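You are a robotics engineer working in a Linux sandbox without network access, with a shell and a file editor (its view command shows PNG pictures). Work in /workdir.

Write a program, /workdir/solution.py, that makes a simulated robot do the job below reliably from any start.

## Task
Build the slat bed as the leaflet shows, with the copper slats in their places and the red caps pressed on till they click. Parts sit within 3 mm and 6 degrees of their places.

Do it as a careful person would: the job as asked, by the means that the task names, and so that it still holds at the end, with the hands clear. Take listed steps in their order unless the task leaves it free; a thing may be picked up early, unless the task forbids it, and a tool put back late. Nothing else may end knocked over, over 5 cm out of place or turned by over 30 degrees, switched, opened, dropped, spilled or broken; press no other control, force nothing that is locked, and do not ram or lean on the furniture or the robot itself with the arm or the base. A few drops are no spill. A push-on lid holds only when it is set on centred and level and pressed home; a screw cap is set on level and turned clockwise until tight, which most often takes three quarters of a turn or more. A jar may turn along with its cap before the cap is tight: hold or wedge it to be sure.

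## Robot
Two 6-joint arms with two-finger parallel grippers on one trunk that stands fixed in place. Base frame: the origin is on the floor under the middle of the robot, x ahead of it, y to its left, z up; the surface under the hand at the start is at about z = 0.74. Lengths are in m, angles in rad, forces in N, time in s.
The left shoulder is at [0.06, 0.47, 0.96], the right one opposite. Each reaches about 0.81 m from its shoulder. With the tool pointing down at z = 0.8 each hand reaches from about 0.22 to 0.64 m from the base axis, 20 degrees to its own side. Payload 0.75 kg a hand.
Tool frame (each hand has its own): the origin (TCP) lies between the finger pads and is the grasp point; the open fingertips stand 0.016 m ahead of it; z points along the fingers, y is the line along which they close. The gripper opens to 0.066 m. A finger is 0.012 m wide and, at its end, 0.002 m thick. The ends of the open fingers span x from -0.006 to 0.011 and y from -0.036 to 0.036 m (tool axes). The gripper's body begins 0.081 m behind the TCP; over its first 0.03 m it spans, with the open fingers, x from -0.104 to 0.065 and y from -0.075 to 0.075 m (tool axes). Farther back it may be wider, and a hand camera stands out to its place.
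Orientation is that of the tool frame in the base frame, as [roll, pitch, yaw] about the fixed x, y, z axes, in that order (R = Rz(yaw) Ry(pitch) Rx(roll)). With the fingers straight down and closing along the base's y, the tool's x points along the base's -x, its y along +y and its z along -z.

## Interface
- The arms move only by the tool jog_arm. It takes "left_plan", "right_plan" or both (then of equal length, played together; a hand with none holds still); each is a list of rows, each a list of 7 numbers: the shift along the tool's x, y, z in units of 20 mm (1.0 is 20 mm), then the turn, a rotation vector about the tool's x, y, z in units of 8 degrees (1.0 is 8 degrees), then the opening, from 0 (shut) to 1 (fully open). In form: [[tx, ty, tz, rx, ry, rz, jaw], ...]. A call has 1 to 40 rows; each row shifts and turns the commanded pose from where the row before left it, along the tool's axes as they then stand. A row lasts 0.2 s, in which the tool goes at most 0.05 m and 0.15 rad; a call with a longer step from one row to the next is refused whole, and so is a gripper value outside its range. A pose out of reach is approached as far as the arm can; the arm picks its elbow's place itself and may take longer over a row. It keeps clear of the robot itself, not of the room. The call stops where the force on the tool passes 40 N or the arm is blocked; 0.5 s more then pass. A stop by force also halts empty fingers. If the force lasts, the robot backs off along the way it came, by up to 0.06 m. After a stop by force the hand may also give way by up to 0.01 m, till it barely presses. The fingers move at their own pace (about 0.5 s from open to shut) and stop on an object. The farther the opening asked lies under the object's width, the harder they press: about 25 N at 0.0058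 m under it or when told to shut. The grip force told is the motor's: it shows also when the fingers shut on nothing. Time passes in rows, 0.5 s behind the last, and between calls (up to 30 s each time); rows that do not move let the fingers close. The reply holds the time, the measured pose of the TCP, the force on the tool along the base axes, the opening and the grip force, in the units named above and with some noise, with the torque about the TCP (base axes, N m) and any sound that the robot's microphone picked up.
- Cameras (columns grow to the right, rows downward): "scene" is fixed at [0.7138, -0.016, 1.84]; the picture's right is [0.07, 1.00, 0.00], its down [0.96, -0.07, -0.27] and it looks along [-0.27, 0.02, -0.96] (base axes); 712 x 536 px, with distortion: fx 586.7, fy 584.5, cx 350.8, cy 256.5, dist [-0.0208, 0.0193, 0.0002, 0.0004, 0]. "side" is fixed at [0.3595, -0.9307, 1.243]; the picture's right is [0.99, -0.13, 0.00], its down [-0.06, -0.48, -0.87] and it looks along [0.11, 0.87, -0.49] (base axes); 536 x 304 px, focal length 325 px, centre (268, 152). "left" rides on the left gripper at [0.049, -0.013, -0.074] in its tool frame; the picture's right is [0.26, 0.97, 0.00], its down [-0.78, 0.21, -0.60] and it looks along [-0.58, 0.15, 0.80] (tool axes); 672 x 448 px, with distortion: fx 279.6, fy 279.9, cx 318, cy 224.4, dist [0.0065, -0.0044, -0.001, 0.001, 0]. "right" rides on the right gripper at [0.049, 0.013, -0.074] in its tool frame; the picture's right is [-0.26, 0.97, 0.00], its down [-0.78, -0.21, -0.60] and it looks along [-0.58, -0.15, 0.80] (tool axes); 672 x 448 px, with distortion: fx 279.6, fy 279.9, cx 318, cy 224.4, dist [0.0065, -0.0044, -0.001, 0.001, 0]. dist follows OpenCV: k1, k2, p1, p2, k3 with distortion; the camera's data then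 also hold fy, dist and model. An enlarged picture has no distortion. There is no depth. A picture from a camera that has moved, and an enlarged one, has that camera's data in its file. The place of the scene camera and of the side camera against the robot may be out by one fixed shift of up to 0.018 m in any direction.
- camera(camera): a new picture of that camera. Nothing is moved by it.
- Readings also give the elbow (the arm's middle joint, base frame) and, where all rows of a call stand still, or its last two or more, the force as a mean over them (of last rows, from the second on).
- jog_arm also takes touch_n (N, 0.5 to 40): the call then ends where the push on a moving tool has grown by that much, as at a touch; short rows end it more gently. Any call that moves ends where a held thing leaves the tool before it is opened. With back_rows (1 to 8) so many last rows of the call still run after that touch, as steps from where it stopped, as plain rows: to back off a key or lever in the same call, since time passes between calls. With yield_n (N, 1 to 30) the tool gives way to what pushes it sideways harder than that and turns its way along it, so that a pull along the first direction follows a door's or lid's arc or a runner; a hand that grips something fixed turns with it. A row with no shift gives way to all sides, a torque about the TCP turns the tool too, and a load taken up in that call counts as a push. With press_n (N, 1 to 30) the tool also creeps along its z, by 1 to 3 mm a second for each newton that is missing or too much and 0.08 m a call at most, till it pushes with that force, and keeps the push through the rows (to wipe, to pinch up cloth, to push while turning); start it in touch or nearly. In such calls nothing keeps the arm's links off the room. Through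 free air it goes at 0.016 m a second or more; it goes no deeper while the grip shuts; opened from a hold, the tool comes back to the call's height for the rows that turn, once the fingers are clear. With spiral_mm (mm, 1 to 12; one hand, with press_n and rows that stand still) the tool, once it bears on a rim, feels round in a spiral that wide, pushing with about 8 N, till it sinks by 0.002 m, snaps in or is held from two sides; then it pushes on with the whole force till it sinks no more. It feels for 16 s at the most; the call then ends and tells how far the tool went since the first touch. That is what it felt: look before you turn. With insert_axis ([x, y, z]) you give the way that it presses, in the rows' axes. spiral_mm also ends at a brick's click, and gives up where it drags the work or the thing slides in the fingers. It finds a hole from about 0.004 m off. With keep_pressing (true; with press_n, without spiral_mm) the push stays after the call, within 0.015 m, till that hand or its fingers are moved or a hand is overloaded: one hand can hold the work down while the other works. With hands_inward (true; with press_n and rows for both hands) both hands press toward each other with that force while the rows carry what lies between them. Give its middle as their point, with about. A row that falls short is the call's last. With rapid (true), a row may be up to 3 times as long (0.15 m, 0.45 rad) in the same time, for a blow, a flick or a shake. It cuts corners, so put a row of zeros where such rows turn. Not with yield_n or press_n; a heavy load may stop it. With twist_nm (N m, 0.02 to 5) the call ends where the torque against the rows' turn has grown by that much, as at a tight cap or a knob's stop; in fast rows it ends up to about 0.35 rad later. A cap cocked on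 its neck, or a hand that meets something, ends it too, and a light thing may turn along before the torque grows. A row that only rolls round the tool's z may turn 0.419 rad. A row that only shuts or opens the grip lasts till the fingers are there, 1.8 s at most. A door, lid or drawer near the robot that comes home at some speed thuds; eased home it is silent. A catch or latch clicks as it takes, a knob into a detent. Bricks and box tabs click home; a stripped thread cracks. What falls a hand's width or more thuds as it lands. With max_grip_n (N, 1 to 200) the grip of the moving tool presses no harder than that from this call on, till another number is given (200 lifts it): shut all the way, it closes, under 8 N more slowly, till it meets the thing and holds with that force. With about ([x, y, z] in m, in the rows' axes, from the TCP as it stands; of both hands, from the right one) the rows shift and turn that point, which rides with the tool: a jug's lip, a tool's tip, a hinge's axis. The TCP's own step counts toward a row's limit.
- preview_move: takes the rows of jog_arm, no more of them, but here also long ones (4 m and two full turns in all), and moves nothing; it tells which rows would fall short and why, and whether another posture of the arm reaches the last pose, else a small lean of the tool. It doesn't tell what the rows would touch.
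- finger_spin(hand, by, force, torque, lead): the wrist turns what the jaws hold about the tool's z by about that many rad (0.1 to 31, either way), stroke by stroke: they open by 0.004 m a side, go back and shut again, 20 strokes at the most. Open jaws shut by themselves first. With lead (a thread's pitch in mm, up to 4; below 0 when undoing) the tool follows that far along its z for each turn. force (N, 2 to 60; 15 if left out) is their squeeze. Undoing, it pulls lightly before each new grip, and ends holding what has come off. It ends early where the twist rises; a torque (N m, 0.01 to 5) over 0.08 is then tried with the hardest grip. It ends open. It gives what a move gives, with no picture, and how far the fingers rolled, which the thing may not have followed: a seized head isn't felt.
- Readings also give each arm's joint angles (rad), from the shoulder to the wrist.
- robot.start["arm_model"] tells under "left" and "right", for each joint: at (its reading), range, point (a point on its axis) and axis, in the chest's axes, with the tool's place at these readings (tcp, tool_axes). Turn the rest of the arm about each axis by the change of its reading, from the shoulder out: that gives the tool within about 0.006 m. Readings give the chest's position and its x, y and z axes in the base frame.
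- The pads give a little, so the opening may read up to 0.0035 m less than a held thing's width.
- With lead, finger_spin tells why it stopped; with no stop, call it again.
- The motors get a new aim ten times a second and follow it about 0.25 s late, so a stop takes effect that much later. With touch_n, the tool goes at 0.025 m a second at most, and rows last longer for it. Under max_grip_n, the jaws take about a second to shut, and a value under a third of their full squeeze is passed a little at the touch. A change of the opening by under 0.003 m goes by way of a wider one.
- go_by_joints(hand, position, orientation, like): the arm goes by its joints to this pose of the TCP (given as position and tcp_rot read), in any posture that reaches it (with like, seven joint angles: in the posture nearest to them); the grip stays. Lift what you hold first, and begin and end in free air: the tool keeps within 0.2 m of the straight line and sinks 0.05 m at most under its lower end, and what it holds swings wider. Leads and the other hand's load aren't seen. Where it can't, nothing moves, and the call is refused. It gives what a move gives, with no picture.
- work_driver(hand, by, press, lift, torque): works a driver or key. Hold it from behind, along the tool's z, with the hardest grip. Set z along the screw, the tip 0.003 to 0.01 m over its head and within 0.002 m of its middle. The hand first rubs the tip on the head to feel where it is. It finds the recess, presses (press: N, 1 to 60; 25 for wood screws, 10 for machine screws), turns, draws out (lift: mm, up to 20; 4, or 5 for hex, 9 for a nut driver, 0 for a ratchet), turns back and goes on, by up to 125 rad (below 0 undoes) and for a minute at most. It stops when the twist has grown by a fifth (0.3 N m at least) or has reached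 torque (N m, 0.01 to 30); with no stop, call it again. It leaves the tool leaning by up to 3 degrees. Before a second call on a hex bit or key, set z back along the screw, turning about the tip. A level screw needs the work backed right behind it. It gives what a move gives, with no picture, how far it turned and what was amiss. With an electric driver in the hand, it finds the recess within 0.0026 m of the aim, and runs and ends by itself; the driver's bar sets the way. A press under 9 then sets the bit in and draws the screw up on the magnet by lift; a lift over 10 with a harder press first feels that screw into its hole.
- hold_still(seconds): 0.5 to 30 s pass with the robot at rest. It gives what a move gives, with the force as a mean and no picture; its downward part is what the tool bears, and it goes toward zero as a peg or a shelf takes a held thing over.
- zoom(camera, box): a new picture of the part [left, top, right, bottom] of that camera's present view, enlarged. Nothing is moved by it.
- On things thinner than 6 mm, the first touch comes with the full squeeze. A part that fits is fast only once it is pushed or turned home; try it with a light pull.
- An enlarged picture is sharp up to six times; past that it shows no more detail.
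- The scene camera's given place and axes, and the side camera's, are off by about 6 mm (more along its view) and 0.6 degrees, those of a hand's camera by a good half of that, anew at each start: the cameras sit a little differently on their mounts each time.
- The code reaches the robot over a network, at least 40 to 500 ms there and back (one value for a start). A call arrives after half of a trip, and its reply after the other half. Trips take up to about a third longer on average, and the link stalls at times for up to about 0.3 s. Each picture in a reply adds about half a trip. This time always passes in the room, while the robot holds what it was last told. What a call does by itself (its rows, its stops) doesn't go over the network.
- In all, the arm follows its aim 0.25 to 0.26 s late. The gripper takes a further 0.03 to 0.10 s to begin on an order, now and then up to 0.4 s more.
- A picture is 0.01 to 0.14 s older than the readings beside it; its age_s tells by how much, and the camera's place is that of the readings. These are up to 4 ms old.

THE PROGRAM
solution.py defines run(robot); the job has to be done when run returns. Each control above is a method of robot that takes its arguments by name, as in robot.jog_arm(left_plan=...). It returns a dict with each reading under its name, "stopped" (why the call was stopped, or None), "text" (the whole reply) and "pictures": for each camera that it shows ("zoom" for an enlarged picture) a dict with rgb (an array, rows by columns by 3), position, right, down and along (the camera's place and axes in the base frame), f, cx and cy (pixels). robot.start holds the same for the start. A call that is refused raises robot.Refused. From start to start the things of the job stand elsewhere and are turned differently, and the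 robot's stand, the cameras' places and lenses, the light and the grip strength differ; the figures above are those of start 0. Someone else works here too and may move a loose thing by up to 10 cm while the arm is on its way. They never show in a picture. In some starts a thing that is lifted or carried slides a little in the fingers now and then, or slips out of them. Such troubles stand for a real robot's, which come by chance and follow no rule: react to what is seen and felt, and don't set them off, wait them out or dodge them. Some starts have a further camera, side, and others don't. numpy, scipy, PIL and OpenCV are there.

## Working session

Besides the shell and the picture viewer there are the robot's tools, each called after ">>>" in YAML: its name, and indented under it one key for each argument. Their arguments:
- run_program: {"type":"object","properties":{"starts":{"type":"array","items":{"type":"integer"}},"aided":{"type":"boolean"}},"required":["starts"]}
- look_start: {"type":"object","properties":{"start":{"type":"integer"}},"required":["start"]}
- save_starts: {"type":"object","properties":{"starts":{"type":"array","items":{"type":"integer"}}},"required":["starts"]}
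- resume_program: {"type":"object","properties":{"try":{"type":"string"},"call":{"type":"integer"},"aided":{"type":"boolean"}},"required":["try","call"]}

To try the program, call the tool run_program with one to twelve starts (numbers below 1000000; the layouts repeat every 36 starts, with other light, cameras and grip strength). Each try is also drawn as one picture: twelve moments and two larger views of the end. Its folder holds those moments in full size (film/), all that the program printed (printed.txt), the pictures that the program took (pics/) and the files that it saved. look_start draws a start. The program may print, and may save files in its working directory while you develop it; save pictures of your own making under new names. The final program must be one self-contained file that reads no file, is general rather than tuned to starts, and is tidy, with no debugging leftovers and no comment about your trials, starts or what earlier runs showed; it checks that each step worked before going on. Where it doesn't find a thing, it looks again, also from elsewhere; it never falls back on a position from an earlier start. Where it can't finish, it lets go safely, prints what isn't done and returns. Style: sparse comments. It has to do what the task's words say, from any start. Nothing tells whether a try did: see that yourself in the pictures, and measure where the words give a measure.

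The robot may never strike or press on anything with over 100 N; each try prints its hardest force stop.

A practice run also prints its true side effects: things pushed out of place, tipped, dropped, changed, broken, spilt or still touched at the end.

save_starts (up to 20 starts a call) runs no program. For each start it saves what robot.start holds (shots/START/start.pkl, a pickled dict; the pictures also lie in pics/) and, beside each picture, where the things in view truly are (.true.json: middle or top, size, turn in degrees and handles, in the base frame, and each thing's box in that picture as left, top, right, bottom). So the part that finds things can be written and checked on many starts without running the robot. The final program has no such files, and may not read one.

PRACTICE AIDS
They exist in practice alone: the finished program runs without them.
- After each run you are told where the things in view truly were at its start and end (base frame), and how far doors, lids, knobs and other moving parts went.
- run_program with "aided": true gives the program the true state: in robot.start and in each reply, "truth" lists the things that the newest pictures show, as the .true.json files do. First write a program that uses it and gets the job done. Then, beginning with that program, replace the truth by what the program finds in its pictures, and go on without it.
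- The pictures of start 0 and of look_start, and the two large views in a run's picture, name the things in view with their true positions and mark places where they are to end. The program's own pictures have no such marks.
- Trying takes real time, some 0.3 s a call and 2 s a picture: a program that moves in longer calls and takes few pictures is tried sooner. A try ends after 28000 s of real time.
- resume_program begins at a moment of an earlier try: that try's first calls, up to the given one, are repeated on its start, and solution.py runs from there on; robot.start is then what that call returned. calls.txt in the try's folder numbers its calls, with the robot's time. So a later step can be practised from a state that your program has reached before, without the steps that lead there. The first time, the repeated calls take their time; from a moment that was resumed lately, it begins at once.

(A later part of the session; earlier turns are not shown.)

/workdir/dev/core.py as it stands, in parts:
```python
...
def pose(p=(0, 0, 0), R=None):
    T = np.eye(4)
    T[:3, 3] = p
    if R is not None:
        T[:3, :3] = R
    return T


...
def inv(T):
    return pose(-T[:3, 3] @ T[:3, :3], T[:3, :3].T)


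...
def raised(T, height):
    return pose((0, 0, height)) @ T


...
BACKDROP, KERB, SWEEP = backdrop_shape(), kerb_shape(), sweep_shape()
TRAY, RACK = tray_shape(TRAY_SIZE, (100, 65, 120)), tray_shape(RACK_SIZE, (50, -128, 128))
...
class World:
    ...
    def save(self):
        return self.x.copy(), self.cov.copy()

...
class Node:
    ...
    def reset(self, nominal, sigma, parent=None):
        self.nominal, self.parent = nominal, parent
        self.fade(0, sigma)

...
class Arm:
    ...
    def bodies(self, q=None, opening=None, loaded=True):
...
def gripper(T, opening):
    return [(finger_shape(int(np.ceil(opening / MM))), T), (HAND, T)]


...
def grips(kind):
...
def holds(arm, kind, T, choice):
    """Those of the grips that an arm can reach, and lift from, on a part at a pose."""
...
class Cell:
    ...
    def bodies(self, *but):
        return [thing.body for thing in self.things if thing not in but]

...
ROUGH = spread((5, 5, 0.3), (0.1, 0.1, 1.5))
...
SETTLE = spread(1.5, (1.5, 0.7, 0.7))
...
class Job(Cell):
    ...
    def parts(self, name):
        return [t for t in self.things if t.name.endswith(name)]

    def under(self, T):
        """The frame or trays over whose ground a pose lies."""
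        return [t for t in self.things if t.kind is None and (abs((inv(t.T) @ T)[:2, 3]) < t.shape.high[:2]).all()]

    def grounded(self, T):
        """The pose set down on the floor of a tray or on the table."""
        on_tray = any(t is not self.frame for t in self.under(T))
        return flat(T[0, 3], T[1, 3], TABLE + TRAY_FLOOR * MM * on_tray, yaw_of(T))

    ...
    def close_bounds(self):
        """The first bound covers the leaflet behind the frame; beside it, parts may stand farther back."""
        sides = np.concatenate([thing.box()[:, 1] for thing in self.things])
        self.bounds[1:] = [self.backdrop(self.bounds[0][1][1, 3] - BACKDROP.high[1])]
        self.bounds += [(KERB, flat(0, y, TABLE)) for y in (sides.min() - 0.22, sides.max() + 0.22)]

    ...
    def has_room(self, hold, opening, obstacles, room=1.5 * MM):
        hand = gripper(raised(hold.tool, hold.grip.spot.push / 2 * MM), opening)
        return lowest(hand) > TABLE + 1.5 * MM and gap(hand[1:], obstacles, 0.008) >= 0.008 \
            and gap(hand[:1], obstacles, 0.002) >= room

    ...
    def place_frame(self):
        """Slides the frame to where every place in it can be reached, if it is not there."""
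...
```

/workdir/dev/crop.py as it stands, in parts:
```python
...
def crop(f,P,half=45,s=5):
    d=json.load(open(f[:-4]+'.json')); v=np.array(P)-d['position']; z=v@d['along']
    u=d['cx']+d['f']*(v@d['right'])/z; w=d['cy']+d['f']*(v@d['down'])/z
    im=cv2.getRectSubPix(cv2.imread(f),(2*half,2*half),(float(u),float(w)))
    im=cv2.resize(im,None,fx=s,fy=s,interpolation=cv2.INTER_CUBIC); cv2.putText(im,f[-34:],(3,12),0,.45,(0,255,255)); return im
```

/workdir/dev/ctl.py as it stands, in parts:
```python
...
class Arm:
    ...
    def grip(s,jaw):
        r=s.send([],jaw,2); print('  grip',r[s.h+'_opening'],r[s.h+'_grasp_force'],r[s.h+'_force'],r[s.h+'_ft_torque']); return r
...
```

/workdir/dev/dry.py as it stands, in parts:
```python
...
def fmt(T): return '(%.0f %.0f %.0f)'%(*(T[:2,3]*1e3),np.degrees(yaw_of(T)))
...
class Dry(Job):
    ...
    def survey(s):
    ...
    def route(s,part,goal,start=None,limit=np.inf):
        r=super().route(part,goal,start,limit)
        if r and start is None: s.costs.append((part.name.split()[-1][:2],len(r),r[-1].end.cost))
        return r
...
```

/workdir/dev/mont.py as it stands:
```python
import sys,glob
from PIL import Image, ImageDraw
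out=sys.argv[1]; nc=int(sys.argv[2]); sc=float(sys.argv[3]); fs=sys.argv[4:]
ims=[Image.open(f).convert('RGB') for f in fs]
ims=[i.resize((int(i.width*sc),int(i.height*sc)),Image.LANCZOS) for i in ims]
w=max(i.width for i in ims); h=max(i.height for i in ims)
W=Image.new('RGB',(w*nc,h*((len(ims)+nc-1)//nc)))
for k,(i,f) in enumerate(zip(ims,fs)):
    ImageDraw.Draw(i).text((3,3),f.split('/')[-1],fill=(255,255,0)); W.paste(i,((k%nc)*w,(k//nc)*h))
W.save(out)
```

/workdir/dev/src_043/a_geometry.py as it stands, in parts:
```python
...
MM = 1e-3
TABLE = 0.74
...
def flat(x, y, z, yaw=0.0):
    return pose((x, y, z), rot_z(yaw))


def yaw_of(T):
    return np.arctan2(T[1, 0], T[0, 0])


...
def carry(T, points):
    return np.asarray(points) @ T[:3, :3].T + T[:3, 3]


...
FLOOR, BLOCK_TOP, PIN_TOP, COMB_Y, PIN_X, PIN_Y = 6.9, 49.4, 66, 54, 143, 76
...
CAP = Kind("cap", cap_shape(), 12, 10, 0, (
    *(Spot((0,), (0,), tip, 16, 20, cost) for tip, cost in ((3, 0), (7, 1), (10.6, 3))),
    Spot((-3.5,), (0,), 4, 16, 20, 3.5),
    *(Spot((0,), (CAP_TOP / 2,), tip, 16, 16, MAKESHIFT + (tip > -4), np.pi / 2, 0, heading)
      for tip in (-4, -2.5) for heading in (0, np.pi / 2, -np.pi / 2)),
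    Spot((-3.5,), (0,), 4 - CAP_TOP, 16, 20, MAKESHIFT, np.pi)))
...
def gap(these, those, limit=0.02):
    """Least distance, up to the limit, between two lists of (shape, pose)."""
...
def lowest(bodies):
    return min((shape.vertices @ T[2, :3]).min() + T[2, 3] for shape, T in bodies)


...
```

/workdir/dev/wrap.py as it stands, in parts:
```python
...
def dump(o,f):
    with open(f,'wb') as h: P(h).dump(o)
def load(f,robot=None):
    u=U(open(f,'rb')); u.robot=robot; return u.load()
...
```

View /workdir/runs/045_start2015/film.png

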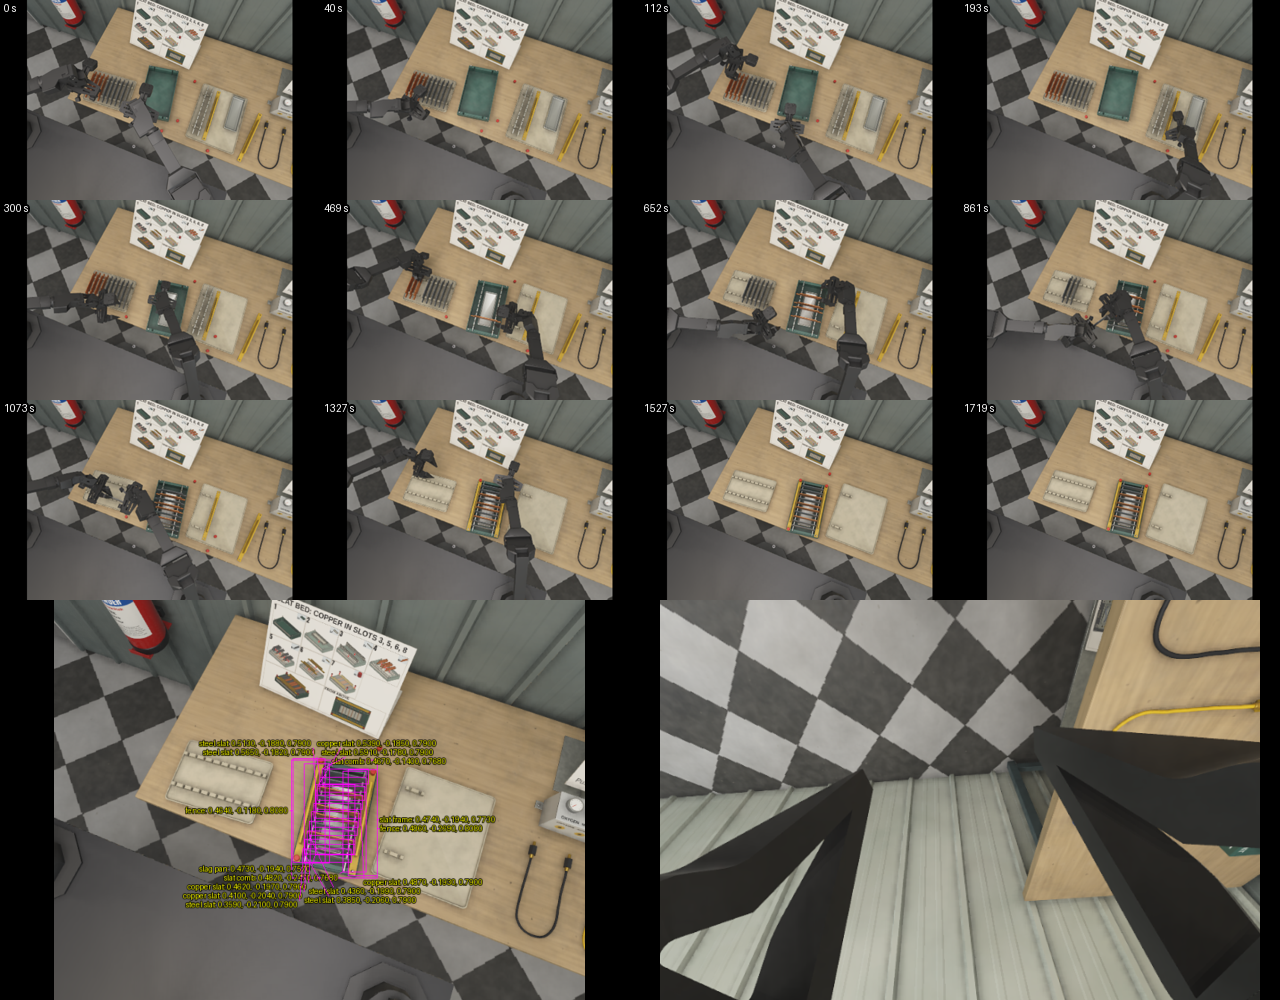

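```bash
cd /workdir; cat dev/dry.py; cat dev/dq.sh; sed -n 355,440p src/a_geometry.py; sed -n 240,302p src/c_arm.py
```

```text
"""Kinematic dry run of the whole job on the saved layouts: planning only."""
import os
os.environ['OMP_NUM_THREADS']=os.environ['OPENBLAS_NUM_THREADS']='1'
import traceback,sys,pickle,time,collections; sys.path.insert(0,'/workdir/dev')
from core import *; import core; from lay import layout
np.set_printoptions(suppress=True,linewidth=220,precision=1)
def fmt(T): return '(%.0f %.0f %.0f)'%(*(T[:2,3]*1e3),np.degrees(yaw_of(T)))
class R:
    class Refused(Exception): pass
class Dry(Job):
    def __init__(s,n,jitter=0):
        r=R(); r.start=pickle.load(open(f'/workdir/shots/{n}/start.pkl','rb')); super().__init__(r)
        s.n=n; s.rows=0; s.notes=[]; s.costs=[]; s.hits=collections.Counter(); s.check=True; s.thick=0
        rng=np.random.default_rng(n+100*jitter)
        if jitter:
            for a in s.arms: s.world.x[a.joints.slots]=rng.normal(size=6)*[.005,.008,.008,.02,.04,.04]; s.world.x[a.base.slots]=rng.normal(size=6)*spread(4,.3)
    def survey(s):
        L=layout(s.n); v=View(s.pictures['scene'],s.scene); s.edge=Chart(v,0).table_edge(); s.adrift=False
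        P=lambda a:flat(a[0],a[1],TABLE,np.radians(a[2]))
        c1=max(L['slat comb'],key=lambda a:a[1]); S=np.array(L['steel slat']+L['copper slat'])
        s.frame=s.add('frame',FRAME,P(L['slat frame'][0]),ROUGH)
        s.tray=s.add('tray',TRAY,P(c1)@flat(0,-.1075,0),ROUGH); s.rack=s.add('rack',RACK,P((*S[:,:2].mean(0),S[0,2])),ROUGH)
        for y in TRAY_COMBS: s.add('comb',COMB.shape,seat(0,y,HOLDER_FLOOR),IN_HOLDER,COMB,s.tray.node)
        for i,y in enumerate(NOTCHES): s.add('copper slat' if i>5 else 'steel slat',SLAT.shape,seat(0,y,HOLDER_FLOOR),IN_HOLDER,SLAT,s.rack.node)
        s.bounds=[s.backdrop(s.frame.T[1,3]-.34)]
        s.add('pan',PAN.shape,s.grounded(P(L['slag pan'][0])),ROUGH,PAN)
        for f in L['fence']: s.add('fence',FENCE.shape,s.grounded(P(f)),ROUGH,FENCE)
        caps=list(pickle.load(open('/workdir/dev/caps.pkl','rb'))[s.n]); s.edge=min([.225,.275,.325,.375],key=lambda e:abs(e-s.edge))
        if s.n==10: caps.append(flat(.715,-.44,TABLE))
        for i in range(4-len(caps)): caps.append(s.grounded(s.tray.T@flat(-.1+.06*i,-.18,0))); s.notes.append('fakecap')
        for T in caps:
            T=flat(*T[:3,3],yaw_of(s.tray.T)); L=inv(s.tray.T)@T
            if T[2,3]<TABLE+.001:
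                for k in (0,1):
                    if abs(L[1-k,3])<TRAY.high[1-k] and abs(L[k,3])<TRAY.high[k]+.009: L[k,3]=np.sign(L[k,3])*(TRAY.high[k]+.009)
            s.add('cap',CAP.shape,s.tray.T@L,ROUGH,CAP)
        if os.environ.get('L'):
            rng=np.random.default_rng(s.n+int(os.environ['L'])*100); c=s.parts('cap')[0 if s.n==19 else rng.integers(4)]
            yaw=-1.4 if s.n==19 else rng.uniform(-np.pi,np.pi); head=s.n%4==0
            c.node.reset(flat(*c.T[:3,3],yaw)@(ON_HEAD if head else ON_SIDE),ROUGH); s.notes.append('HEAD' if head else 'LY%.0f'%np.degrees(yaw))
            s.todo=s.todo[:3]+s.todo[-6:]; s.things=[t for t in s.things if t.kind is not SLAT]
        s.close_bounds()
        for a in s.arms: a.joints.q=a.rest; a.aim_at(a.rest)
    def shoot(s,*a,**k): return None
    def match(s,*a,**k): return True
    def replay(s,arm,prior,*a): s.kept=s.world.x[arm.tool.slots]; return 1,prior
    def jump(s,arm,q): arm.joints.q=q
    def inspect(s,*a): pass
    def align(s,*a): return 0
    def sits(s,part,step): return super().sits(part,step) or (sys._getframe(1).f_code.co_name=='verify' and abs(s.offsets(part,step.seat)[:,2]).max()<.004)
    def send(s,aims,wait=0,**k):
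        for arm,a in aims.items():
            if len(a): arm.joints.q=a[-1]+trail(a[-1]).mean(0); arm.aim_at(a[-1])
        if s.part and sys._getframe(1).f_code.co_name=='press': s.part.clicked=True
    def move(s,arm,postures,opening=None,**k):
        if opening is not None: arm.asked=opening; arm.opening=opening or s.thick*MM
        s.rows+=len(postures)+5
        who=sys._getframe(1).f_code.co_name
        if s.check and who in('travel',):
            for q in postures[::2]:
                B=arm.bodies(q,loaded=False)
                for t in s.things:
                    if t is not arm.held and t is not s.part and gap(B,[t.body],.001)<0: s.hits[t.name+':'+sys._getframe(2).f_code.co_name+str(len(s.todo))]+=1
        if len(postures): arm.joints.q=postures[-1]; arm.aim_at(postures[-1])
    def grasp(s,arm,thing,turn,grip): s.thick=grip.spot.width; super().grasp(arm,thing,turn,grip)
    def find_caps(s): pass
    def relay(s,cap,goal):
        r=super().relay(cap,goal); s.notes.append('Rnone' if not r else 'Rpin' if s.part.node.parent else 'Rtab'); return r
    def route(s,part,goal,start=None,limit=np.inf):
        r=super().route(part,goal,start,limit)
        if r and start is None: s.costs.append((part.name.split()[-1][:2],len(r),r[-1].end.cost))
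        return r
    def slide(s,goal):
        team=s.sliding_grips(goal); s.notes.append(f"slide{len(team)} {fmt(s.frame.T)}>{fmt(goal)}"); start=s.frame.T
        team=[(a,0,start@t@g.T) for a,t,g in team]
        for arm,_,tool in team: s.poise(arm,s.frame,inv(start)@tool); arm.busy=True
        s.frame.node.reset(goal,ROUGH)
        for arm,_,tool in team: arm.joints.q=arm.need(goal@inv(start)@tool); arm.opening=.022; s.move(arm,s.rise(arm)); arm.busy=False
    def recover(s,afresh=False):
        if sys._getframe(1).f_code.co_name!='stand_cap': raise Stop()
        s.park()
    def set_down(s,arm,T):
        s.notes.append('%s>%s%s'%(arm.side[0],'up' if T[2,2]>.5 else 'side',(T[:2,3]*1e3).round())); super().set_down(arm,T)
    def attempt(s,action,*args):
        try: return action(*args)
        except Trouble as e: raise Stop(f'{e} @{len(s.todo)} '+'<'.join(f.name for f in traceback.extract_tb(e.__traceback__)[:0:-1]))
class Stop(Exception): pass
def one(n,jitter=0):
    j=Dry(n,jitter); t=time.time(); res='ok'
    try: j.build()
    except (Stop,Trouble) as e: res='FAIL '+str(e)
    worst={}
    for k,l,c in j.costs: worst[k]=max(worst.get(k,0),c)
    near=j.frame.box()[:,0].min()-j.edge
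    return f"{n:2d} {res} {' '.join(j.notes)} edge{near*1e3:+.0f} ho{sum(l>1 for _,l,_ in j.costs)} "+' '.join(f'{k}{c:.1f}' for k,c in worst.items())+f" rows{j.rows} {dict(j.hits) or ''} {time.time()-t:.0f}s",j
def line(a): return one(*a)[0]
if __name__=='__main__':
    jit=int(os.environ.get('J',0))
    with multiprocessing.Pool(2) as p:
        for l in p.imap(line,[(n,jit) for n in (list(map(int,sys.argv[1:])) or range(36))]): print(l,flush=True)
#!/bin/sh
# dq.sh jitter layouts... : short dry run
j=$1; shift; J=$j PYTHONPATH=$PYTHONPATH:/workdir/dev python /workdir/dev/dry.py "$@" 2>&1 | sed 's/slide[12] ([^)]*)>([^)]*)//; s/r>up\[[^]]*\]//g; s/rows[0-9]*//; s/ [0-9]*s$//; s/Rpin//g; s/fakecap//; s/edge[-+0-9]*//; s/pa0.[0-9]//; s/ca0.[0-9]//; s/fe0.[0-9]//; s/  */ /g' | cut -c1-110 | tail -36 | tr '\n' '|' | cut -c1-1800; echo

# Where a part may be gripped: places along and across it, height of the fingertips, width between them and
# how much wider they open. roll turns all that about the part's length, heading the hand alone about the upright;
# push: how far the fingers feel for the ground.
Spot = namedtuple("Spot", "offsets walls tip width wide cost roll push heading", defaults=(0, 0, 0, 0))
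# turns: symmetry; slack: opening added to let it go; weight in N
Kind = namedtuple("Kind", "name shape turns slack weight spots")
MAKESHIFT = 4                   # cost of the spots that serve to pick up a fallen part


def fallen_spots(thickness, height, tip, offsets=(-26, 0, 26)):
    """A pinch at the very top, for a part that stands close to another, and grips for one that lies flat."""
    return (*(Spot((x,), (0,), height - 8.5, thickness, 6, MAKESHIFT + abs(x) / 6) for x in (-26, -13, 0, 13, 26)),
            *(Spot(offsets, (e * height / 2,), tip, height, 14, MAKESHIFT, e * np.pi / 2, 5.5) for e in (1, -1)))


PAN = Kind("pan", pan_shape(), 2, 10, 1.3, (Spot((-40, -20, 0, 20, 40), (35.8, -35.8), 4.5, 2.7, 18),))
COMB = Kind("comb", comb_shape(), 2, 7, 3.2, (
    Spot((-26, 0, 26), (0,), 16, 4, 16), Spot((-26, 26), (0,), 19, 4, 15, 0.3), *fallen_spots(4, COMB_TOP, 0.5)))
SLAT = Kind("slat", slat_shape(), 2, 7, 1.2, (
    Spot((-40, -27, -14, 0, 14, 27, 40), (0,), 18, 2.6, 13), *fallen_spots(2.6, 39.6, 1.2, (-48, -26, 0, 26, 48))))
FENCE = Kind("fence", fence_shape(), 2, 6, 1.7, (
    Spot((-50, -25, 0, 25, 50), (0,), 15, 5.6, 18), *fallen_spots(5.6, 35.3, 1.5)))
CAP = Kind("cap", cap_shape(), 12, 10, 0, (
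    *(Spot((0,), (0,), tip, 16, 20, cost) for tip, cost in ((3, 0), (7, 1), (10.6, 3))),
    Spot((-3.5,), (0,), 4, 16, 20, 3.5),
    *(Spot((0,), (CAP_TOP / 2,), tip, 16, 16, MAKESHIFT + (tip > -4), np.pi / 2, 0, heading)
      for tip in (-4, -2.5) for heading in (0, np.pi / 2, -np.pi / 2)),
    Spot((-3.5,), (0,), 4 - CAP_TOP, 16, 20, MAKESHIFT, np.pi)))
ON_SIDE = pose((-CAP_TOP / 2 * MM, 0, 0.008), rot_y(np.pi / 2))
ON_HEAD = pose((0, 0, CAP_TOP * MM), rot_x(np.pi))
LONG_WALL = Kind("wall", FRAME, 2, 10, 0, (Spot((-110, -75, -40, 0, 40, 75, 110), (88.2, -88.2), 20, 3.6, 18),))
END_WALL = Kind("end", FRAME, 2, 10, 0, (Spot((-32, 0, 32), (144, -144), 27, 16, 18),))
SLAT_END = Kind("slat", SLAT.shape, 2, 7, 0, tuple(Spot((-77, -81), (0,), tip, 2.6, 6, tip / 6) for tip in (3, 6, 9)))


def depths(shape, points):
    """About how far points in a shape's frame lie outside it."""
    planes = shape.planes.reshape(-1, 4)
    return (points @ planes[:, :3].T + planes[:, 3]).reshape(len(points), *shape.planes.shape[:2]).max(2).min(1)


def distance_to(shape, T, points, limit):
    local = (points - T[:3, 3]) @ T[:3, :3]
    local = local[((local > shape.low - limit) & (local < shape.high + limit)).all(1)]
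    return depths(shape, local).min(initial=limit)


def gap(these, those, limit=0.02):
    """Least distance, up to the limit, between two lists of (shape, pose)."""
    for (a, A), (b, B) in itertools.product(these, those):
        box = carry(inv(A) @ B, b.box)
        if (box.min(0) < a.high + limit).all() and (box.max(0) > a.low - limit).all():
            limit = min(distance_to(a, A, carry(B, b.skin), limit), distance_to(b, B, carry(A, a.skin), limit))
            if limit <= 0:
                break
    return limit


def overlap(body, others):
    """Share of a body's skin that lies inside other bodies, their floors apart."""
    points = carry(body[1], body[0].skin)
    inside = np.any([depths(shape, carry(inv(T), points)) < 0 for shape, T in others], axis=0)
    return np.mean(inside & (points[:, 2] > TABLE + 0.012))


def lowest(bodies):
    return min((shape.vertices @ T[2, :3]).min() + T[2, 3] for shape, T in bodies)


def hidden(eye, points, bodies):
    """Which points the bodies hide from the eye."""
    out = np.zeros(len(points), bool)
    for shape, T in bodies:
        origin, rays = (eye - T[:3, 3]) @ T[:3, :3], (points - eye) @ T[:3, :3] + 1e-12
        a, b = (shape.low - origin) / rays, (shape.high - origin) / rays
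        enter, leave = np.minimum(a, b).max(1), np.maximum(a, b).min(1)
        near = np.flatnonzero(~out & (np.maximum(enter, 0) < np.minimum(leave, 1)))
        if len(near):
            height = shape.planes[..., :3] @ origin + shape.planes[..., 3] + 0.35 * MM
            outside = height.max(1) > 0.004
            planes = shape.planes[outside]
            slope = (rays[near] @ planes[..., :3].reshape(-1, 3).T).reshape(len(near), *planes.shape[:2])
            t = -height[outside] / (slope + 1e-15)
            out[near] = (np.where(slope < 0, t, 0).max(2) < np.where(slope >= 0, t, 1).min(2)).any(1)
    return out
def gripper(T, opening):
    return [(finger_shape(int(np.ceil(opening / MM))), T), (HAND, T)]


# ---------------------------------------------------------------- grips

LEANS = (-30, -20, -10, 0, 10, 20, 28, 35, 42, 48)

# at: pose of the part, turned as the grip sees it
Hold = namedtuple("Hold", "cost grip at tool q")


class Grip:
    """A pose of the tool in the frame of a part."""

    def __init__(self, T, spot, cost=0.0):
        self.T, self.spot, self.cost = T, spot, cost
        self.width, self.wide = spot.width * MM, (spot.width + spot.wide) * MM
        self.proper = not spot.roll


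@functools.lru_cache(None)
def grips(kind):
    out = []
    for spot in kind.spots:
        for offset, wall, lean in itertools.product(spot.offsets, spot.walls, LEANS):
            R = pointing(spot.heading, np.radians(lean))
            tip = spot.tip - min(R[2] @ (x, 0, 16.5) for x in (-3, 10))
            T = pose(R=rot_x(spot.roll)) @ pose((offset * MM - R[0] @ PAD, wall * MM - R[1] @ PAD, tip * MM), R)
            slant = (2 if spot.push else 0.7) * (lean / 40) ** 2 + 1.5 * (lean > 45)
            off_centre = (offset / 45) ** 2 if kind.shape is not FRAME else 0
            out.append(Grip(T, spot, spot.cost + slant + off_centre))
    return out


def strain(q):
    """Cost of a posture near the ends of the arm's ranges, at full stretch or with a straight wrist."""
    excess = np.maximum(0, [(q[1] - 1.03) / 0.2, (0.85 - q[2]) / 0.3, (0.6 - q[4]) / 0.3,
                            abs(q[3]) - 1.1, abs(q[5]) - 2.3])
    return excess @ excess


def holds(arm, kind, T, choice):
    """Those of the grips that an arm can reach, and lift from, on a part at a pose."""
    out = []
    for turn in range(kind.turns):
        at = T @ flat(0, 0, 0, 2 * np.pi * turn / kind.turns)
        for grip in choice:
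            tool = at @ grip.T
            q = arm.solve(tool, 0.02) if tool[2, 2] < -0.5 else None
            if q is not None and all(arm.solve(P, 0.02) is not None for P in (raised(tool, 0.05), backed(tool, 0.035))):
                out.append(Hold(grip.cost + strain(q) + 6 * tool[2, 1] ** 2, grip, at, tool, q))
    return out


@functools.lru_cache(None)
def grips_agree(first, second, turn):
    """Whether two hands have room on one part."""
    A, B = first.T, flat(0, 0, 0, np.pi * turn) @ second.T
    if abs(A[0, 3] - B[0, 3]) < 0.04 or (A[0, 3] - B[0, 3]) * (A[0, 2] - B[0, 2]) >= 0:
        return False
    return all(gap(gripper(backed(A, i), first.wide), gripper(backed(B, j), 0.03), 0.015) >= 0.015
               for i, j in ((0, 0), (0, 0.04), (0.04, 0)))
```

```bash
cd /workdir; python dev/mont.py v/m1.png 2 1.0 runs/045_start2015/pics/730_scene.png runs/045_start2015/pics/731_zoom.png runs/045_start2015/pics/733_left.png runs/045_start2015/pics/734_zoom.png; cat runs/045_start2015/pics/730_scene.json
```

```text
{"position": [0.2061, -0.2365, 1.8892], "right": [0.3651, -0.931, 0.0], "down": [-0.8893, -0.3488, -0.2958], "along": [0.2754, 0.108, -0.9553], "f": 537.5, "cx": 350.8, "cy": 256.5, "fy": 535.6, "dist": [-0.0208, 0.0193, 0.0002, 0.0004, 0], "model": "radial", "age_s": 0.069}
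```

View /workdir/v/m1.png

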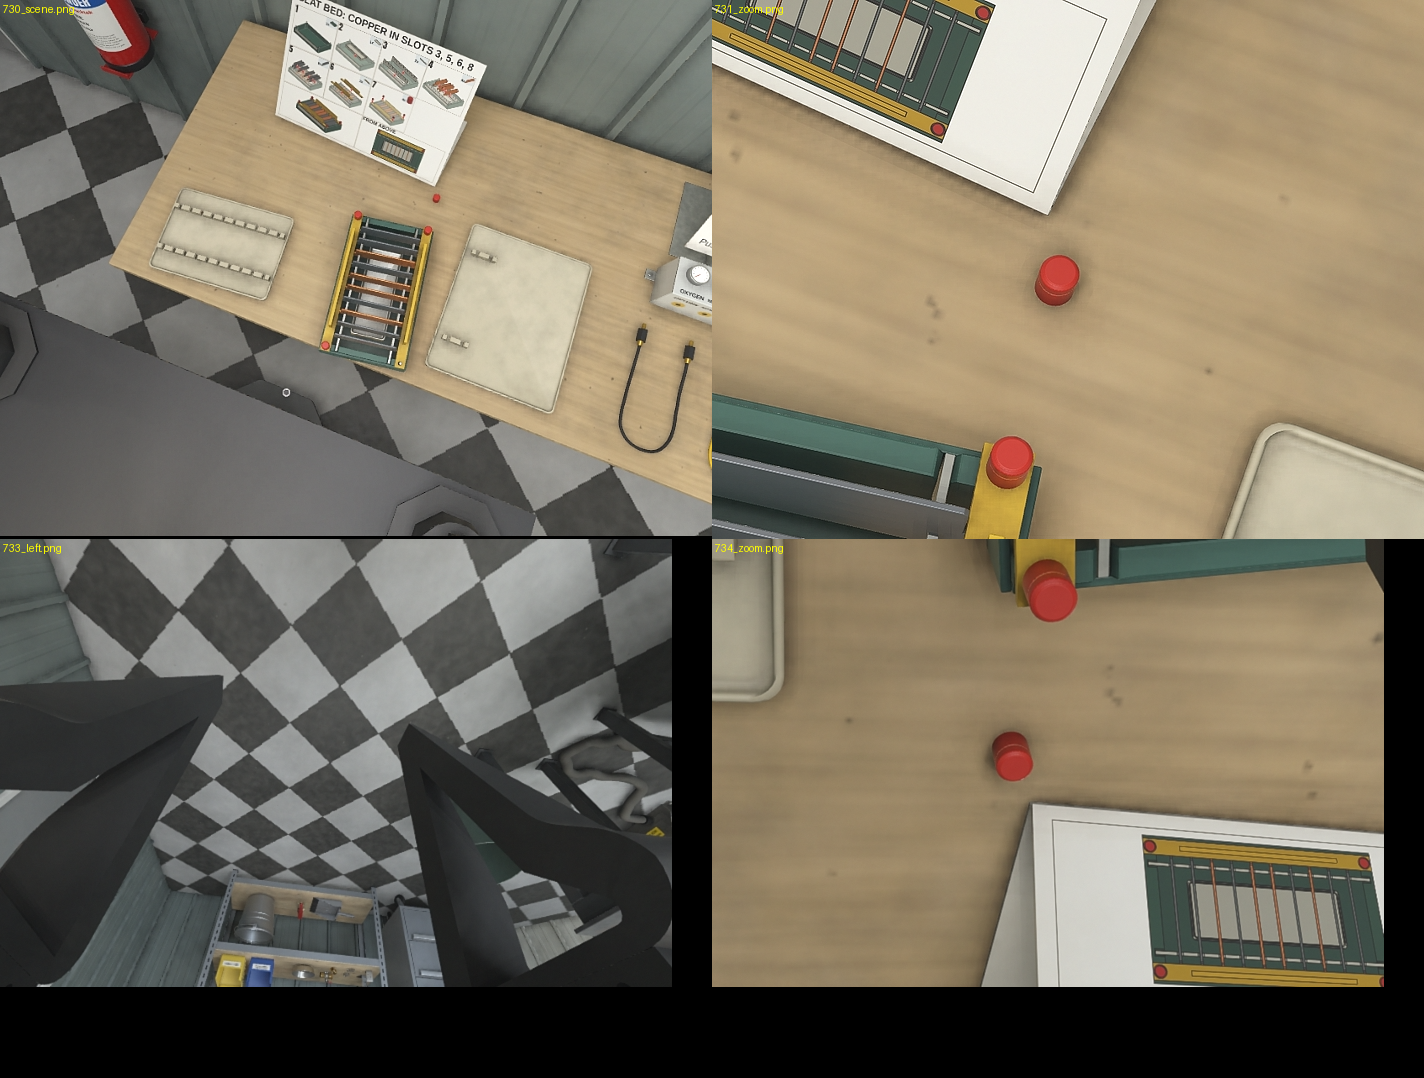

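```bash
cd /workdir; ls runs/045_start2015/pics | grep png | awk -F_ '$1>=672 && $1<=696' | tr '\n' ' '; P=runs/045_start2015/pics; ls $P/*scene.png | head -8 | tr '\n' ' '; ls $P/*scene.png | tail -9 | tr '\n' ' '; sed -n 236,300p src/a_geometry.py | grep -n "BACKDROP\|KERB\|SWEEP" ; grep -n "BACKDROP =\|KERB =\|SWEEP =" src/*.py
```

```text
672_zoom.png 673_right.png 682_zoom.png 683_right.png 686_right.png 694_zoom.png 695_scene.png 696_zoom.png runs/045_start2015/pics/000_scene.png runs/045_start2015/pics/004_scene.png runs/045_start2015/pics/005_scene.png runs/045_start2015/pics/011_scene.png runs/045_start2015/pics/057_scene.png runs/045_start2015/pics/058_scene.png runs/045_start2015/pics/695_scene.png runs/045_start2015/pics/702_scene.png runs/045_start2015/pics/011_scene.png runs/045_start2015/pics/057_scene.png runs/045_start2015/pics/058_scene.png runs/045_start2015/pics/695_scene.png runs/045_start2015/pics/702_scene.png runs/045_start2015/pics/709_scene.png runs/045_start2015/pics/716_scene.png runs/045_start2015/pics/723_scene.png runs/045_start2015/pics/730_scene.png src/a_geometry.py:353:BACKDROP, KERB, SWEEP = backdrop_shape(), kerb_shape(), sweep_shape()
```

```bash
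cd /workdir; P=runs/045_start2015/pics; python - <<'E'
from PIL import Image
P='/workdir/runs/045_start2015/pics/'
for n in ('058','695'):
    Image.open(P+n+'_scene.png').crop((300,120,580,340)).resize((672,528),Image.LANCZOS).save(f'/workdir/v/c{n}.png')
Image.open('/workdir/runs/045_start2015/film/09_1327s.png').crop((290,80,520,260)).resize((672,528),Image.LANCZOS).save('/workdir/v/c1327.png')
E
python dev/mont.py v/m1.png 3 0.8 v/c058.png v/c1327.png v/c695.png $P/683_right.png $P/686_right.png $P/696_zoom.png; sed -n 325,353p src/a_geometry.py
```

```text
def link_shape():
    s = Shape()
    s.block(rectangle(-45, 45, -50, 50, -45), rectangle(-40, 40, -42, 42, 300))
    return s.done()


def backdrop_shape():
    """Space kept free for what stands behind the work."""
    s = Shape()
    s.block(rectangle(0, 300, 0, 1000, 0), rectangle(130, 300, 0, 1000, 330))
    return s.done()


def kerb_shape():
    """Space kept free for what lies beside the work."""
    s = Shape()
    s.block(rectangle(250, 900, -150, 150, 0), rectangle(250, 900, -150, 150, 60))
    return s.done()


def sweep_shape():
    """The frame with room for the fingers that slide it."""
    s = Shape()
    s.block(rectangle(-160, 160, -98, 98, 0), rectangle(-160, 160, -98, 98, 60))
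    return s.done()


FRAME, HAND, LINK = frame_shape(), hand_shape(), link_shape()
BACKDROP, KERB, SWEEP = backdrop_shape(), kerb_shape(), sweep_shape()
```

View /workdir/v/m1.png

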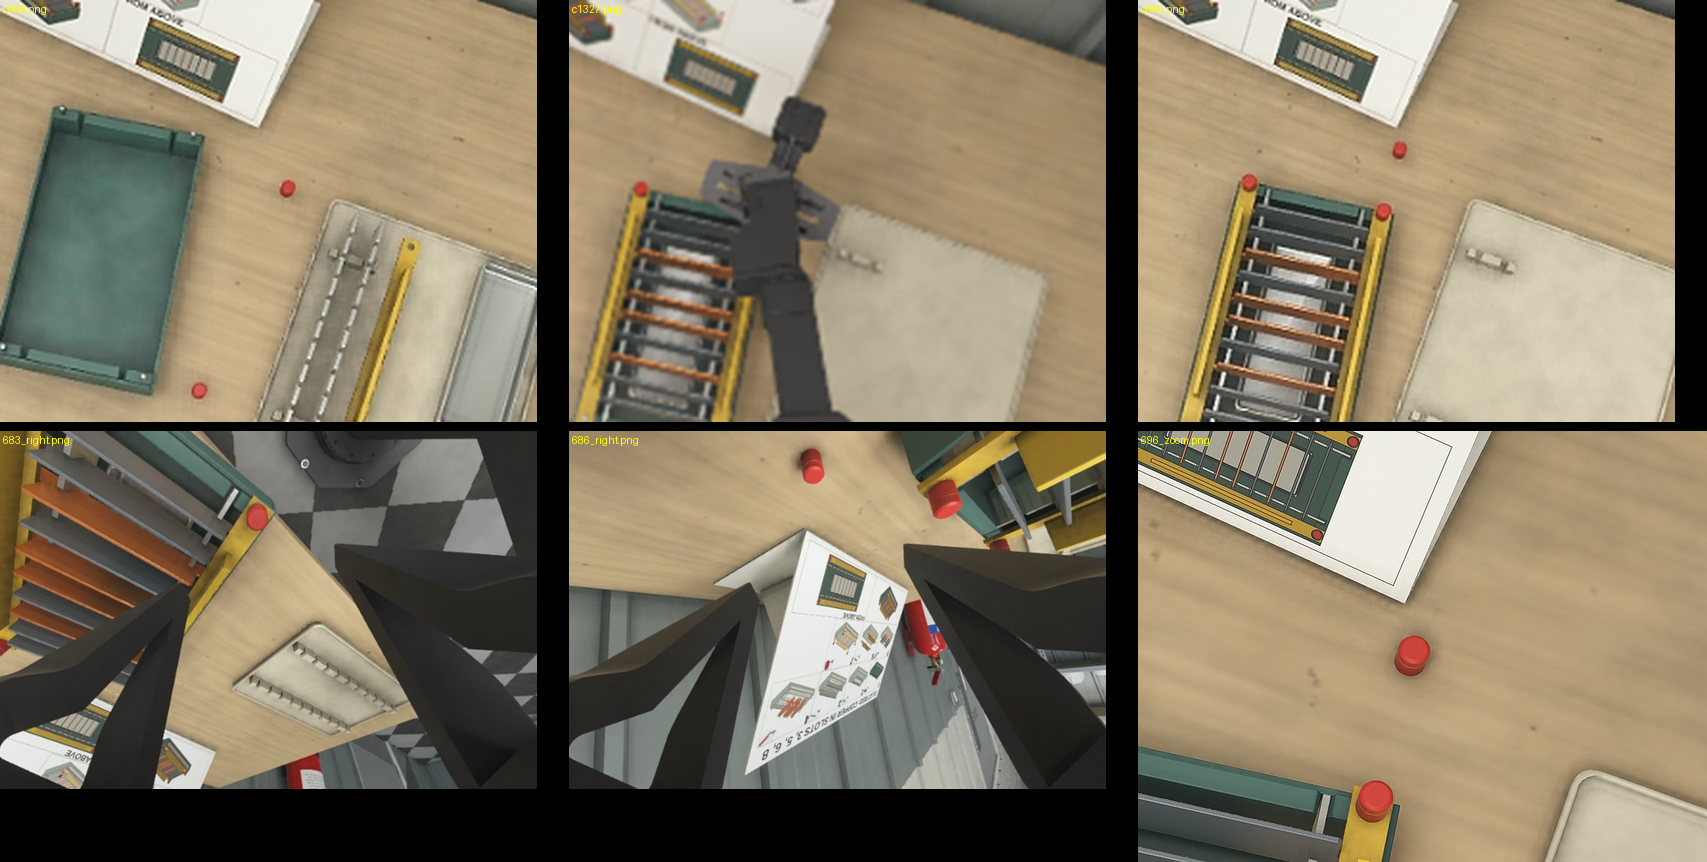

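```bash
cd /workdir; cat > dev/t70.py <<'E'
from dry import *
import json
cam=json.load(open('/workdir/runs/045_start2015/pics/730_scene.json'))
def at(u,v,z):
    d=np.array(cam['along'])+(u-cam['cx'])/cam['f']*np.array(cam['right'])+(v-cam['cy'])/cam['fy']*np.array(cam['down'])
    p=np.array(cam['position']); return p+d*(z-p[2])/d[2]
F=flat(.474,-.194,TABLE,np.radians(8))
pin=carry(F,(PIN_X*MM,-PIN_Y*MM,.07)); off=pin-at(428,230,pin[2]); print(pin*1e3,off*1e3)
c=at(436.5,198.5,TABLE+.009)+off; print('cap',c*1e3,'leaflet corner',(at(436,185.5,TABLE)+off)*1e3,(at(276,114,TABLE)+off)*1e3)
def built(n,F):
    j=Dry(n); j.survey(); j.frame.node.reset(F,ROUGH)
    for st in j.todo[:-4]:
        t=next(t for t in j.parts(st.name) if t.seat is None); t.node.reset(st.seat,SETTLE,j.frame.node); t.seat=st.seat
    j.todo=j.todo[-4:]
    return j
j=built(35,F); caps=j.parts('cap')
for st,t in zip(j.todo[:3],caps): t.node.reset(st.seat,SETTLE,j.frame.node); t.seat=st.seat
j.todo=j.todo[3:]; cap=caps[3]; cap.node.reset(flat(*c[:2],TABLE),ROUGH); j.close_bounds()
print('bounds',[fmt(b[1]) for b in j.bounds], 'goal',fmt(F@j.todo[0].seat))
for arm in j.arms:
    for h in sorted(holds(arm,CAP,cap.T,grips(CAP)),key=lambda h:h.cost)[:40]:
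        hand=gripper(h.tool,h.grip.wide)
        print(arm.side,'%.1f'%h.cost,'tip',h.grip.spot.tip,'yaw%.0f'%np.degrees(yaw_of(h.at)),'lean%.0f'%np.degrees(np.arccos(-h.tool[2,2])),'low%.1f'%((lowest(hand)-TABLE)*1e3),
          'things %.1f %.1f'%(gap(hand[:1],j.bodies(cap))*1e3,gap(hand[1:],j.bodies(cap))*1e3),'bounds %.1f %.1f'%(gap(hand[:1],j.bounds)*1e3,gap(hand[1:],j.bounds)*1e3))
print(j.route(cap,F@j.todo[0].seat))
E
PYTHONPATH=$PYTHONPATH:dev python dev/t70.py; sed -n 300,324p src/a_geometry.py
```

```text
[ 626.2 -249.4  810. ] [-6.5 -3.2  0. ]
cap [ 730.5 -242.9  749. ] leaflet corner [ 765.5 -231.3  740. ] [804.2 193.4 740. ]
bounds ['(746 -450 0)', '(779 -1450 0)', '(0 -832 0)', '(0 534 0)'] goal (343 -289 8)
right 1.3 tip 3 yaw30 lean42 low3.0 things 10.4 -3.1 bounds 2.3 20.0
right 2.2 tip 7 yaw30 lean42 low7.0 things 10.9 0.3 bounds 3.7 20.0
right 2.3 tip 7 yaw0 lean42 low7.0 things 19.7 -10.2 bounds 12.2 20.0
right 3.1 tip 3 yaw0 lean48 low3.0 things 13.8 -9.8 bounds 11.0 20.0
right 3.6 tip 3 yaw30 lean48 low3.0 things 4.2 -5.7 bounds 2.6 20.0
right 4.1 tip 7 yaw0 lean48 low7.0 things 15.0 -11.2 bounds 12.5 20.0
right 4.2 tip 10.6 yaw30 lean42 low10.6 things 11.4 3.3 bounds 5.0 20.0
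right 4.3 tip 10.6 yaw0 lean42 low10.6 things 19.6 -7.3 bounds 13.5 20.0
right 4.6 tip 7 yaw30 lean48 low7.0 things 5.7 -2.1 bounds 4.0 20.0
right 4.7 tip 4 yaw0 lean42 low4.0 things 16.2 -11.8 bounds 14.3 20.0
right 4.7 tip 4 yaw30 lean42 low4.0 things 8.5 -4.0 bounds 5.4 20.0
right 5.4 tip -4 yaw-90 lean48 low-7.3 things 6.2 -7.6 bounds 14.3 20.0
right 5.5 tip -4 yaw-90 lean55 low-25.7 things 3.2 -12.6 bounds 14.7 20.0
right 6.0 tip 10.6 yaw0 lean48 low10.6 things 15.0 -11.3 bounds 13.8 20.0
right 6.4 tip -2.5 yaw-90 lean48 low-7.3 things 4.8 -6.9 bounds 15.7 20.0
right 6.5 tip -2.5 yaw-90 lean55 low-25.7 things 3.1 -13.5 bounds 16.1 20.0
right 6.5 tip 10.6 yaw30 lean48 low10.6 things 7.5 -7.0 bounds 5.4 20.0
right 6.6 tip 4 yaw0 lean48 low4.0 things 11.5 -8.4 bounds 14.6 20.0
right 6.9 tip -4 yaw-90 lean42 low-0.4 things 9.5 -6.2 bounds 13.9 20.0
right 7.1 tip 4 yaw30 lean48 low4.0 things 2.8 -6.3 bounds 5.8 20.0
right 7.1 tip -4 yaw-60 lean42 low-0.4 things 1.5 -8.2 bounds 5.8 20.0
right 7.9 tip -2.5 yaw-90 lean42 low-0.4 things 8.3 -6.2 bounds 15.0 20.0
right 8.1 tip -2.5 yaw-60 lean42 low-0.4 things 0.5 -8.9 bounds 7.0 20.0
None


@functools.lru_cache(None)
def finger_shape(opening_mm):
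    s = Shape()
    g = opening_mm / 2
    levels = [(16.5, -3, 10, 0, 2.5), (0, -9, 13, 0, 9), (-22, -18, 18, 1.5, 20), (-46, -29, 31, 4, 29),
              (-75, -24, 24, 6, 29)]
    for e in (1, -1):
        faces = [rectangle(x0, x1, e * (g + y0), e * (g + y1), z) for z, x0, x1, y0, y1 in levels]
        for near, far in zip(faces, faces[1:]):
            s.block(near, far)
    return s.done()


def hand_shape():
    s = Shape()
    s.block(rectangle(-24, 24, -78, 78, -73), rectangle(-36, 33, -78, 78, -102))
    s.block(rectangle(-42, 42, -40, 40, -102), rectangle(-42, 42, -42, 42, -235))
    s.block(rectangle(-110, -40, -27, 27, -92), rectangle(-120, -40, -27, 27, -122))
    s.block(rectangle(-120, -40, -27, 27, -122), rectangle(-82, -40, -27, 27, -141))
    s.block(rectangle(42, 62, -27, 27, -70), rectangle(24, 68, -27, 27, -94))
    return s.done()
```

```bash
cd /workdir; nproc; cat > dev/t71.py <<'E'
from dry import *
import multiprocessing
def stage(j,k):
    while len(j.todo)>k:
        st=j.todo.pop(0); t=next(t for t in j.parts(st.name) if t.seat is None); t.node.reset(st.seat,SETTLE,j.frame.node); t.seat=st.seat
def grippable(j,p):
    obs=j.bodies(p)+j.bounds
    hs=sorted((h for a in j.arms for h in holds(a,p.kind,p.T,[g for g in grips(p.kind) if g.proper])),key=lambda h:h.cost)
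    if not hs: return 'reach'
    if any(j.has_room(h,h.grip.wide,obs) for h in hs): return 'ok'
    if any(j.has_room(h,h.grip.wide,j.bodies(p)) for h in hs): return 'bound'
    return 'room'
def go(n):
    j=Dry(n); j.survey(); j.check=False; j.place_frame(); rng=np.random.default_rng(n); out=[]
    for name,k,N in (('pan',19,10),('fence',6,6),('cap',4,10)):
        stage(j,k)
        for p in j.parts(name):
            home=p.T; c=0
            for _ in range(200):
                a=rng.uniform(0,2*np.pi); r=rng.uniform(.03,.1)
                T=j.grounded(pose((r*np.cos(a),r*np.sin(a),0))@home); body=[(p.shape,raised(T,.002))]
                if carry(T,p.shape.box)[:,0].min()<j.edge+.005 or gap(body,[b for b in j.bodies(p) if b[0] is not TRAY]+[(BACKDROP,pose((.015,0,0))@j.bounds[0][1])],.01)<.01 or gap(body,[j.tray.body],.001)<=0 or j.frame in j.under(T): continue
                p.node.reset(T,ROUGH); j.close_bounds(); out.append((n,name,grippable(j,p),T,home,j.frame.T)); c+=1
                p.node.reset(home,ROUGH); j.close_bounds()
                if c>=N: break
    return out
if __name__=='__main__':
    with multiprocessing.Pool(2) as p: res=sum(p.map(go,range(36)),[])
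    pickle.dump(res,open('/tmp/moved.pkl','wb'))
    print(sorted(collections.Counter((r[1],r[2]) for r in res).items()))
    for r in res:
        if r[2] in('room','bound'): print(r[0],r[1],r[2],fmt(r[3]),'from',fmt(r[4]),'in frame',fmt(inv(r[5])@r[3]))
E
time PYTHONPATH=$PYTHONPATH:dev python dev/t71.py > /tmp/t71.out 2>&1; head -1 /tmp/t71.out; wc -l /tmp/t71.out; tail -n +2 /tmp/t71.out | head -70
```

```text
2
[(('cap', 'bound'), 1), (('cap', 'ok'), 1432), (('cap', 'reach'), 3), (('cap', 'room'), 4), (('fence', 'ok'), 289), (('pan', 'ok'), 305)]
6 /tmp/t71.out
10 cap bound (770 -397 0) from (715 -440 0) in frame (393 -393 3)
16 cap room (659 -57 30) from (625 -92 30) in frame (214 -121 14)
16 cap room (617 -54 30) from (625 -92 30) in frame (174 -106 14)
35 cap room (685 -232 0) from (694 -285 0) in frame (-204 75 171)
35 cap room (696 -208 0) from (694 -285 0) in frame (-218 53 171)
real	2m43.290s
user	5m2.274s
sys	0m0.359s
```

```bash
cd /workdir; cat > dev/t72.py <<'E'
from t71 import *
def best(j,p,turns,hand_room,fing):
    obs=j.bodies(p)+j.bounds; kind=CAP._replace(turns=turns)
    hs=sorted((h for a in j.arms for h in holds(a,kind,p.T,[g for g in grips(CAP) if g.proper])),key=lambda h:h.cost)
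    if not hs: return 'reach'
    for h in hs:
        hand=gripper(h.tool,h.grip.wide)
        if lowest(hand)>TABLE+1.5*MM and gap(hand[1:],obs,.008)>=hand_room and gap(hand[:1],obs,.002)>=fing: return 'ok'
    return 'room'
def go(n):
    j=Dry(n); j.survey(); j.check=False; first=j.frame.T; caps0=[c.T for c in j.parts('cap')]; j.place_frame(); goal=j.frame.T; rng=np.random.default_rng(n); C=collections.Counter(); info=[]
    far=[p for p in j.parts('cap') if min(np.linalg.norm((a.shoulder-p.T[:3,3])[:2]) for a in j.arms)>.56 and gap([p.body],[(SWEEP,goal)],.12)<.12]
    for phase in ('before','built'):
        if phase=='before': j.frame.node.reset(first,ROUGH)
        else: j.frame.node.reset(goal,ROUGH); stage(j,4)
        for p in far:
            home=p.T; c=0
            if phase=='before': info.append('%s d%.0f g%.0f'%(fmt(home),1e3*min(np.linalg.norm((a.shoulder-home[:3,3])[:2]) for a in j.arms),1e3*gap([p.body],[(SWEEP,goal)],.12)))
            for _ in range(400):
                a=rng.uniform(0,2*np.pi); r=rng.uniform(.03,.1)
                T=j.grounded(pose((r*np.cos(a),r*np.sin(a),0))@home); body=[(p.shape,raised(T,.002))]
                if carry(T,p.shape.box)[:,0].min()<j.edge+.005 or gap(body,[b for b in j.bodies(p) if b[0] is not TRAY]+[(BACKDROP,pose((.015,0,0))@j.bounds[0][1])],.01)<.01 or gap(body,[j.tray.body],.001)<=0 or j.frame in j.under(T): continue
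                p.node.reset(T,ROUGH); j.close_bounds(); r=best(j,p,12,.008,.0015)
                if r=='room': r='tight' if best(j,p,12,.002,.0005)=='ok' else 'fine' if best(j,p,36,.002,.0005)=='ok' else 'room'
                C[phase,r]+=1; c+=1
                p.node.reset(home,ROUGH); j.close_bounds()
                if c>=60: break
    return n,info,dict(C)
if __name__=='__main__':
    with multiprocessing.Pool(2) as p:
        for r in p.imap(go,range(36)):
            if r[1]: print(*r,flush=True)
E
time PYTHONPATH=$PYTHONPATH:dev python dev/t72.py
```

```text
16 ['(625 -92 30) d680 g37'] {('before', 'ok'): 36, ('before', 'reach'): 15, ('before', 'room'): 3, ('before', 'fine'): 5, ('before', 'tight'): 1, ('built', 'ok'): 33, ('built', 'fine'): 5, ('built', 'reach'): 15, ('built', 'tight'): 3, ('built', 'room'): 4}
35 ['(694 -285 0) d660 g36'] {('before', 'ok'): 58, ('before', 'reach'): 1, ('before', 'tight'): 1, ('built', 'ok'): 39, ('built', 'room'): 13, ('built', 'tight'): 4, ('built', 'fine'): 4}
real	0m35.639s
user	0m57.291s
sys	0m0.390s
```

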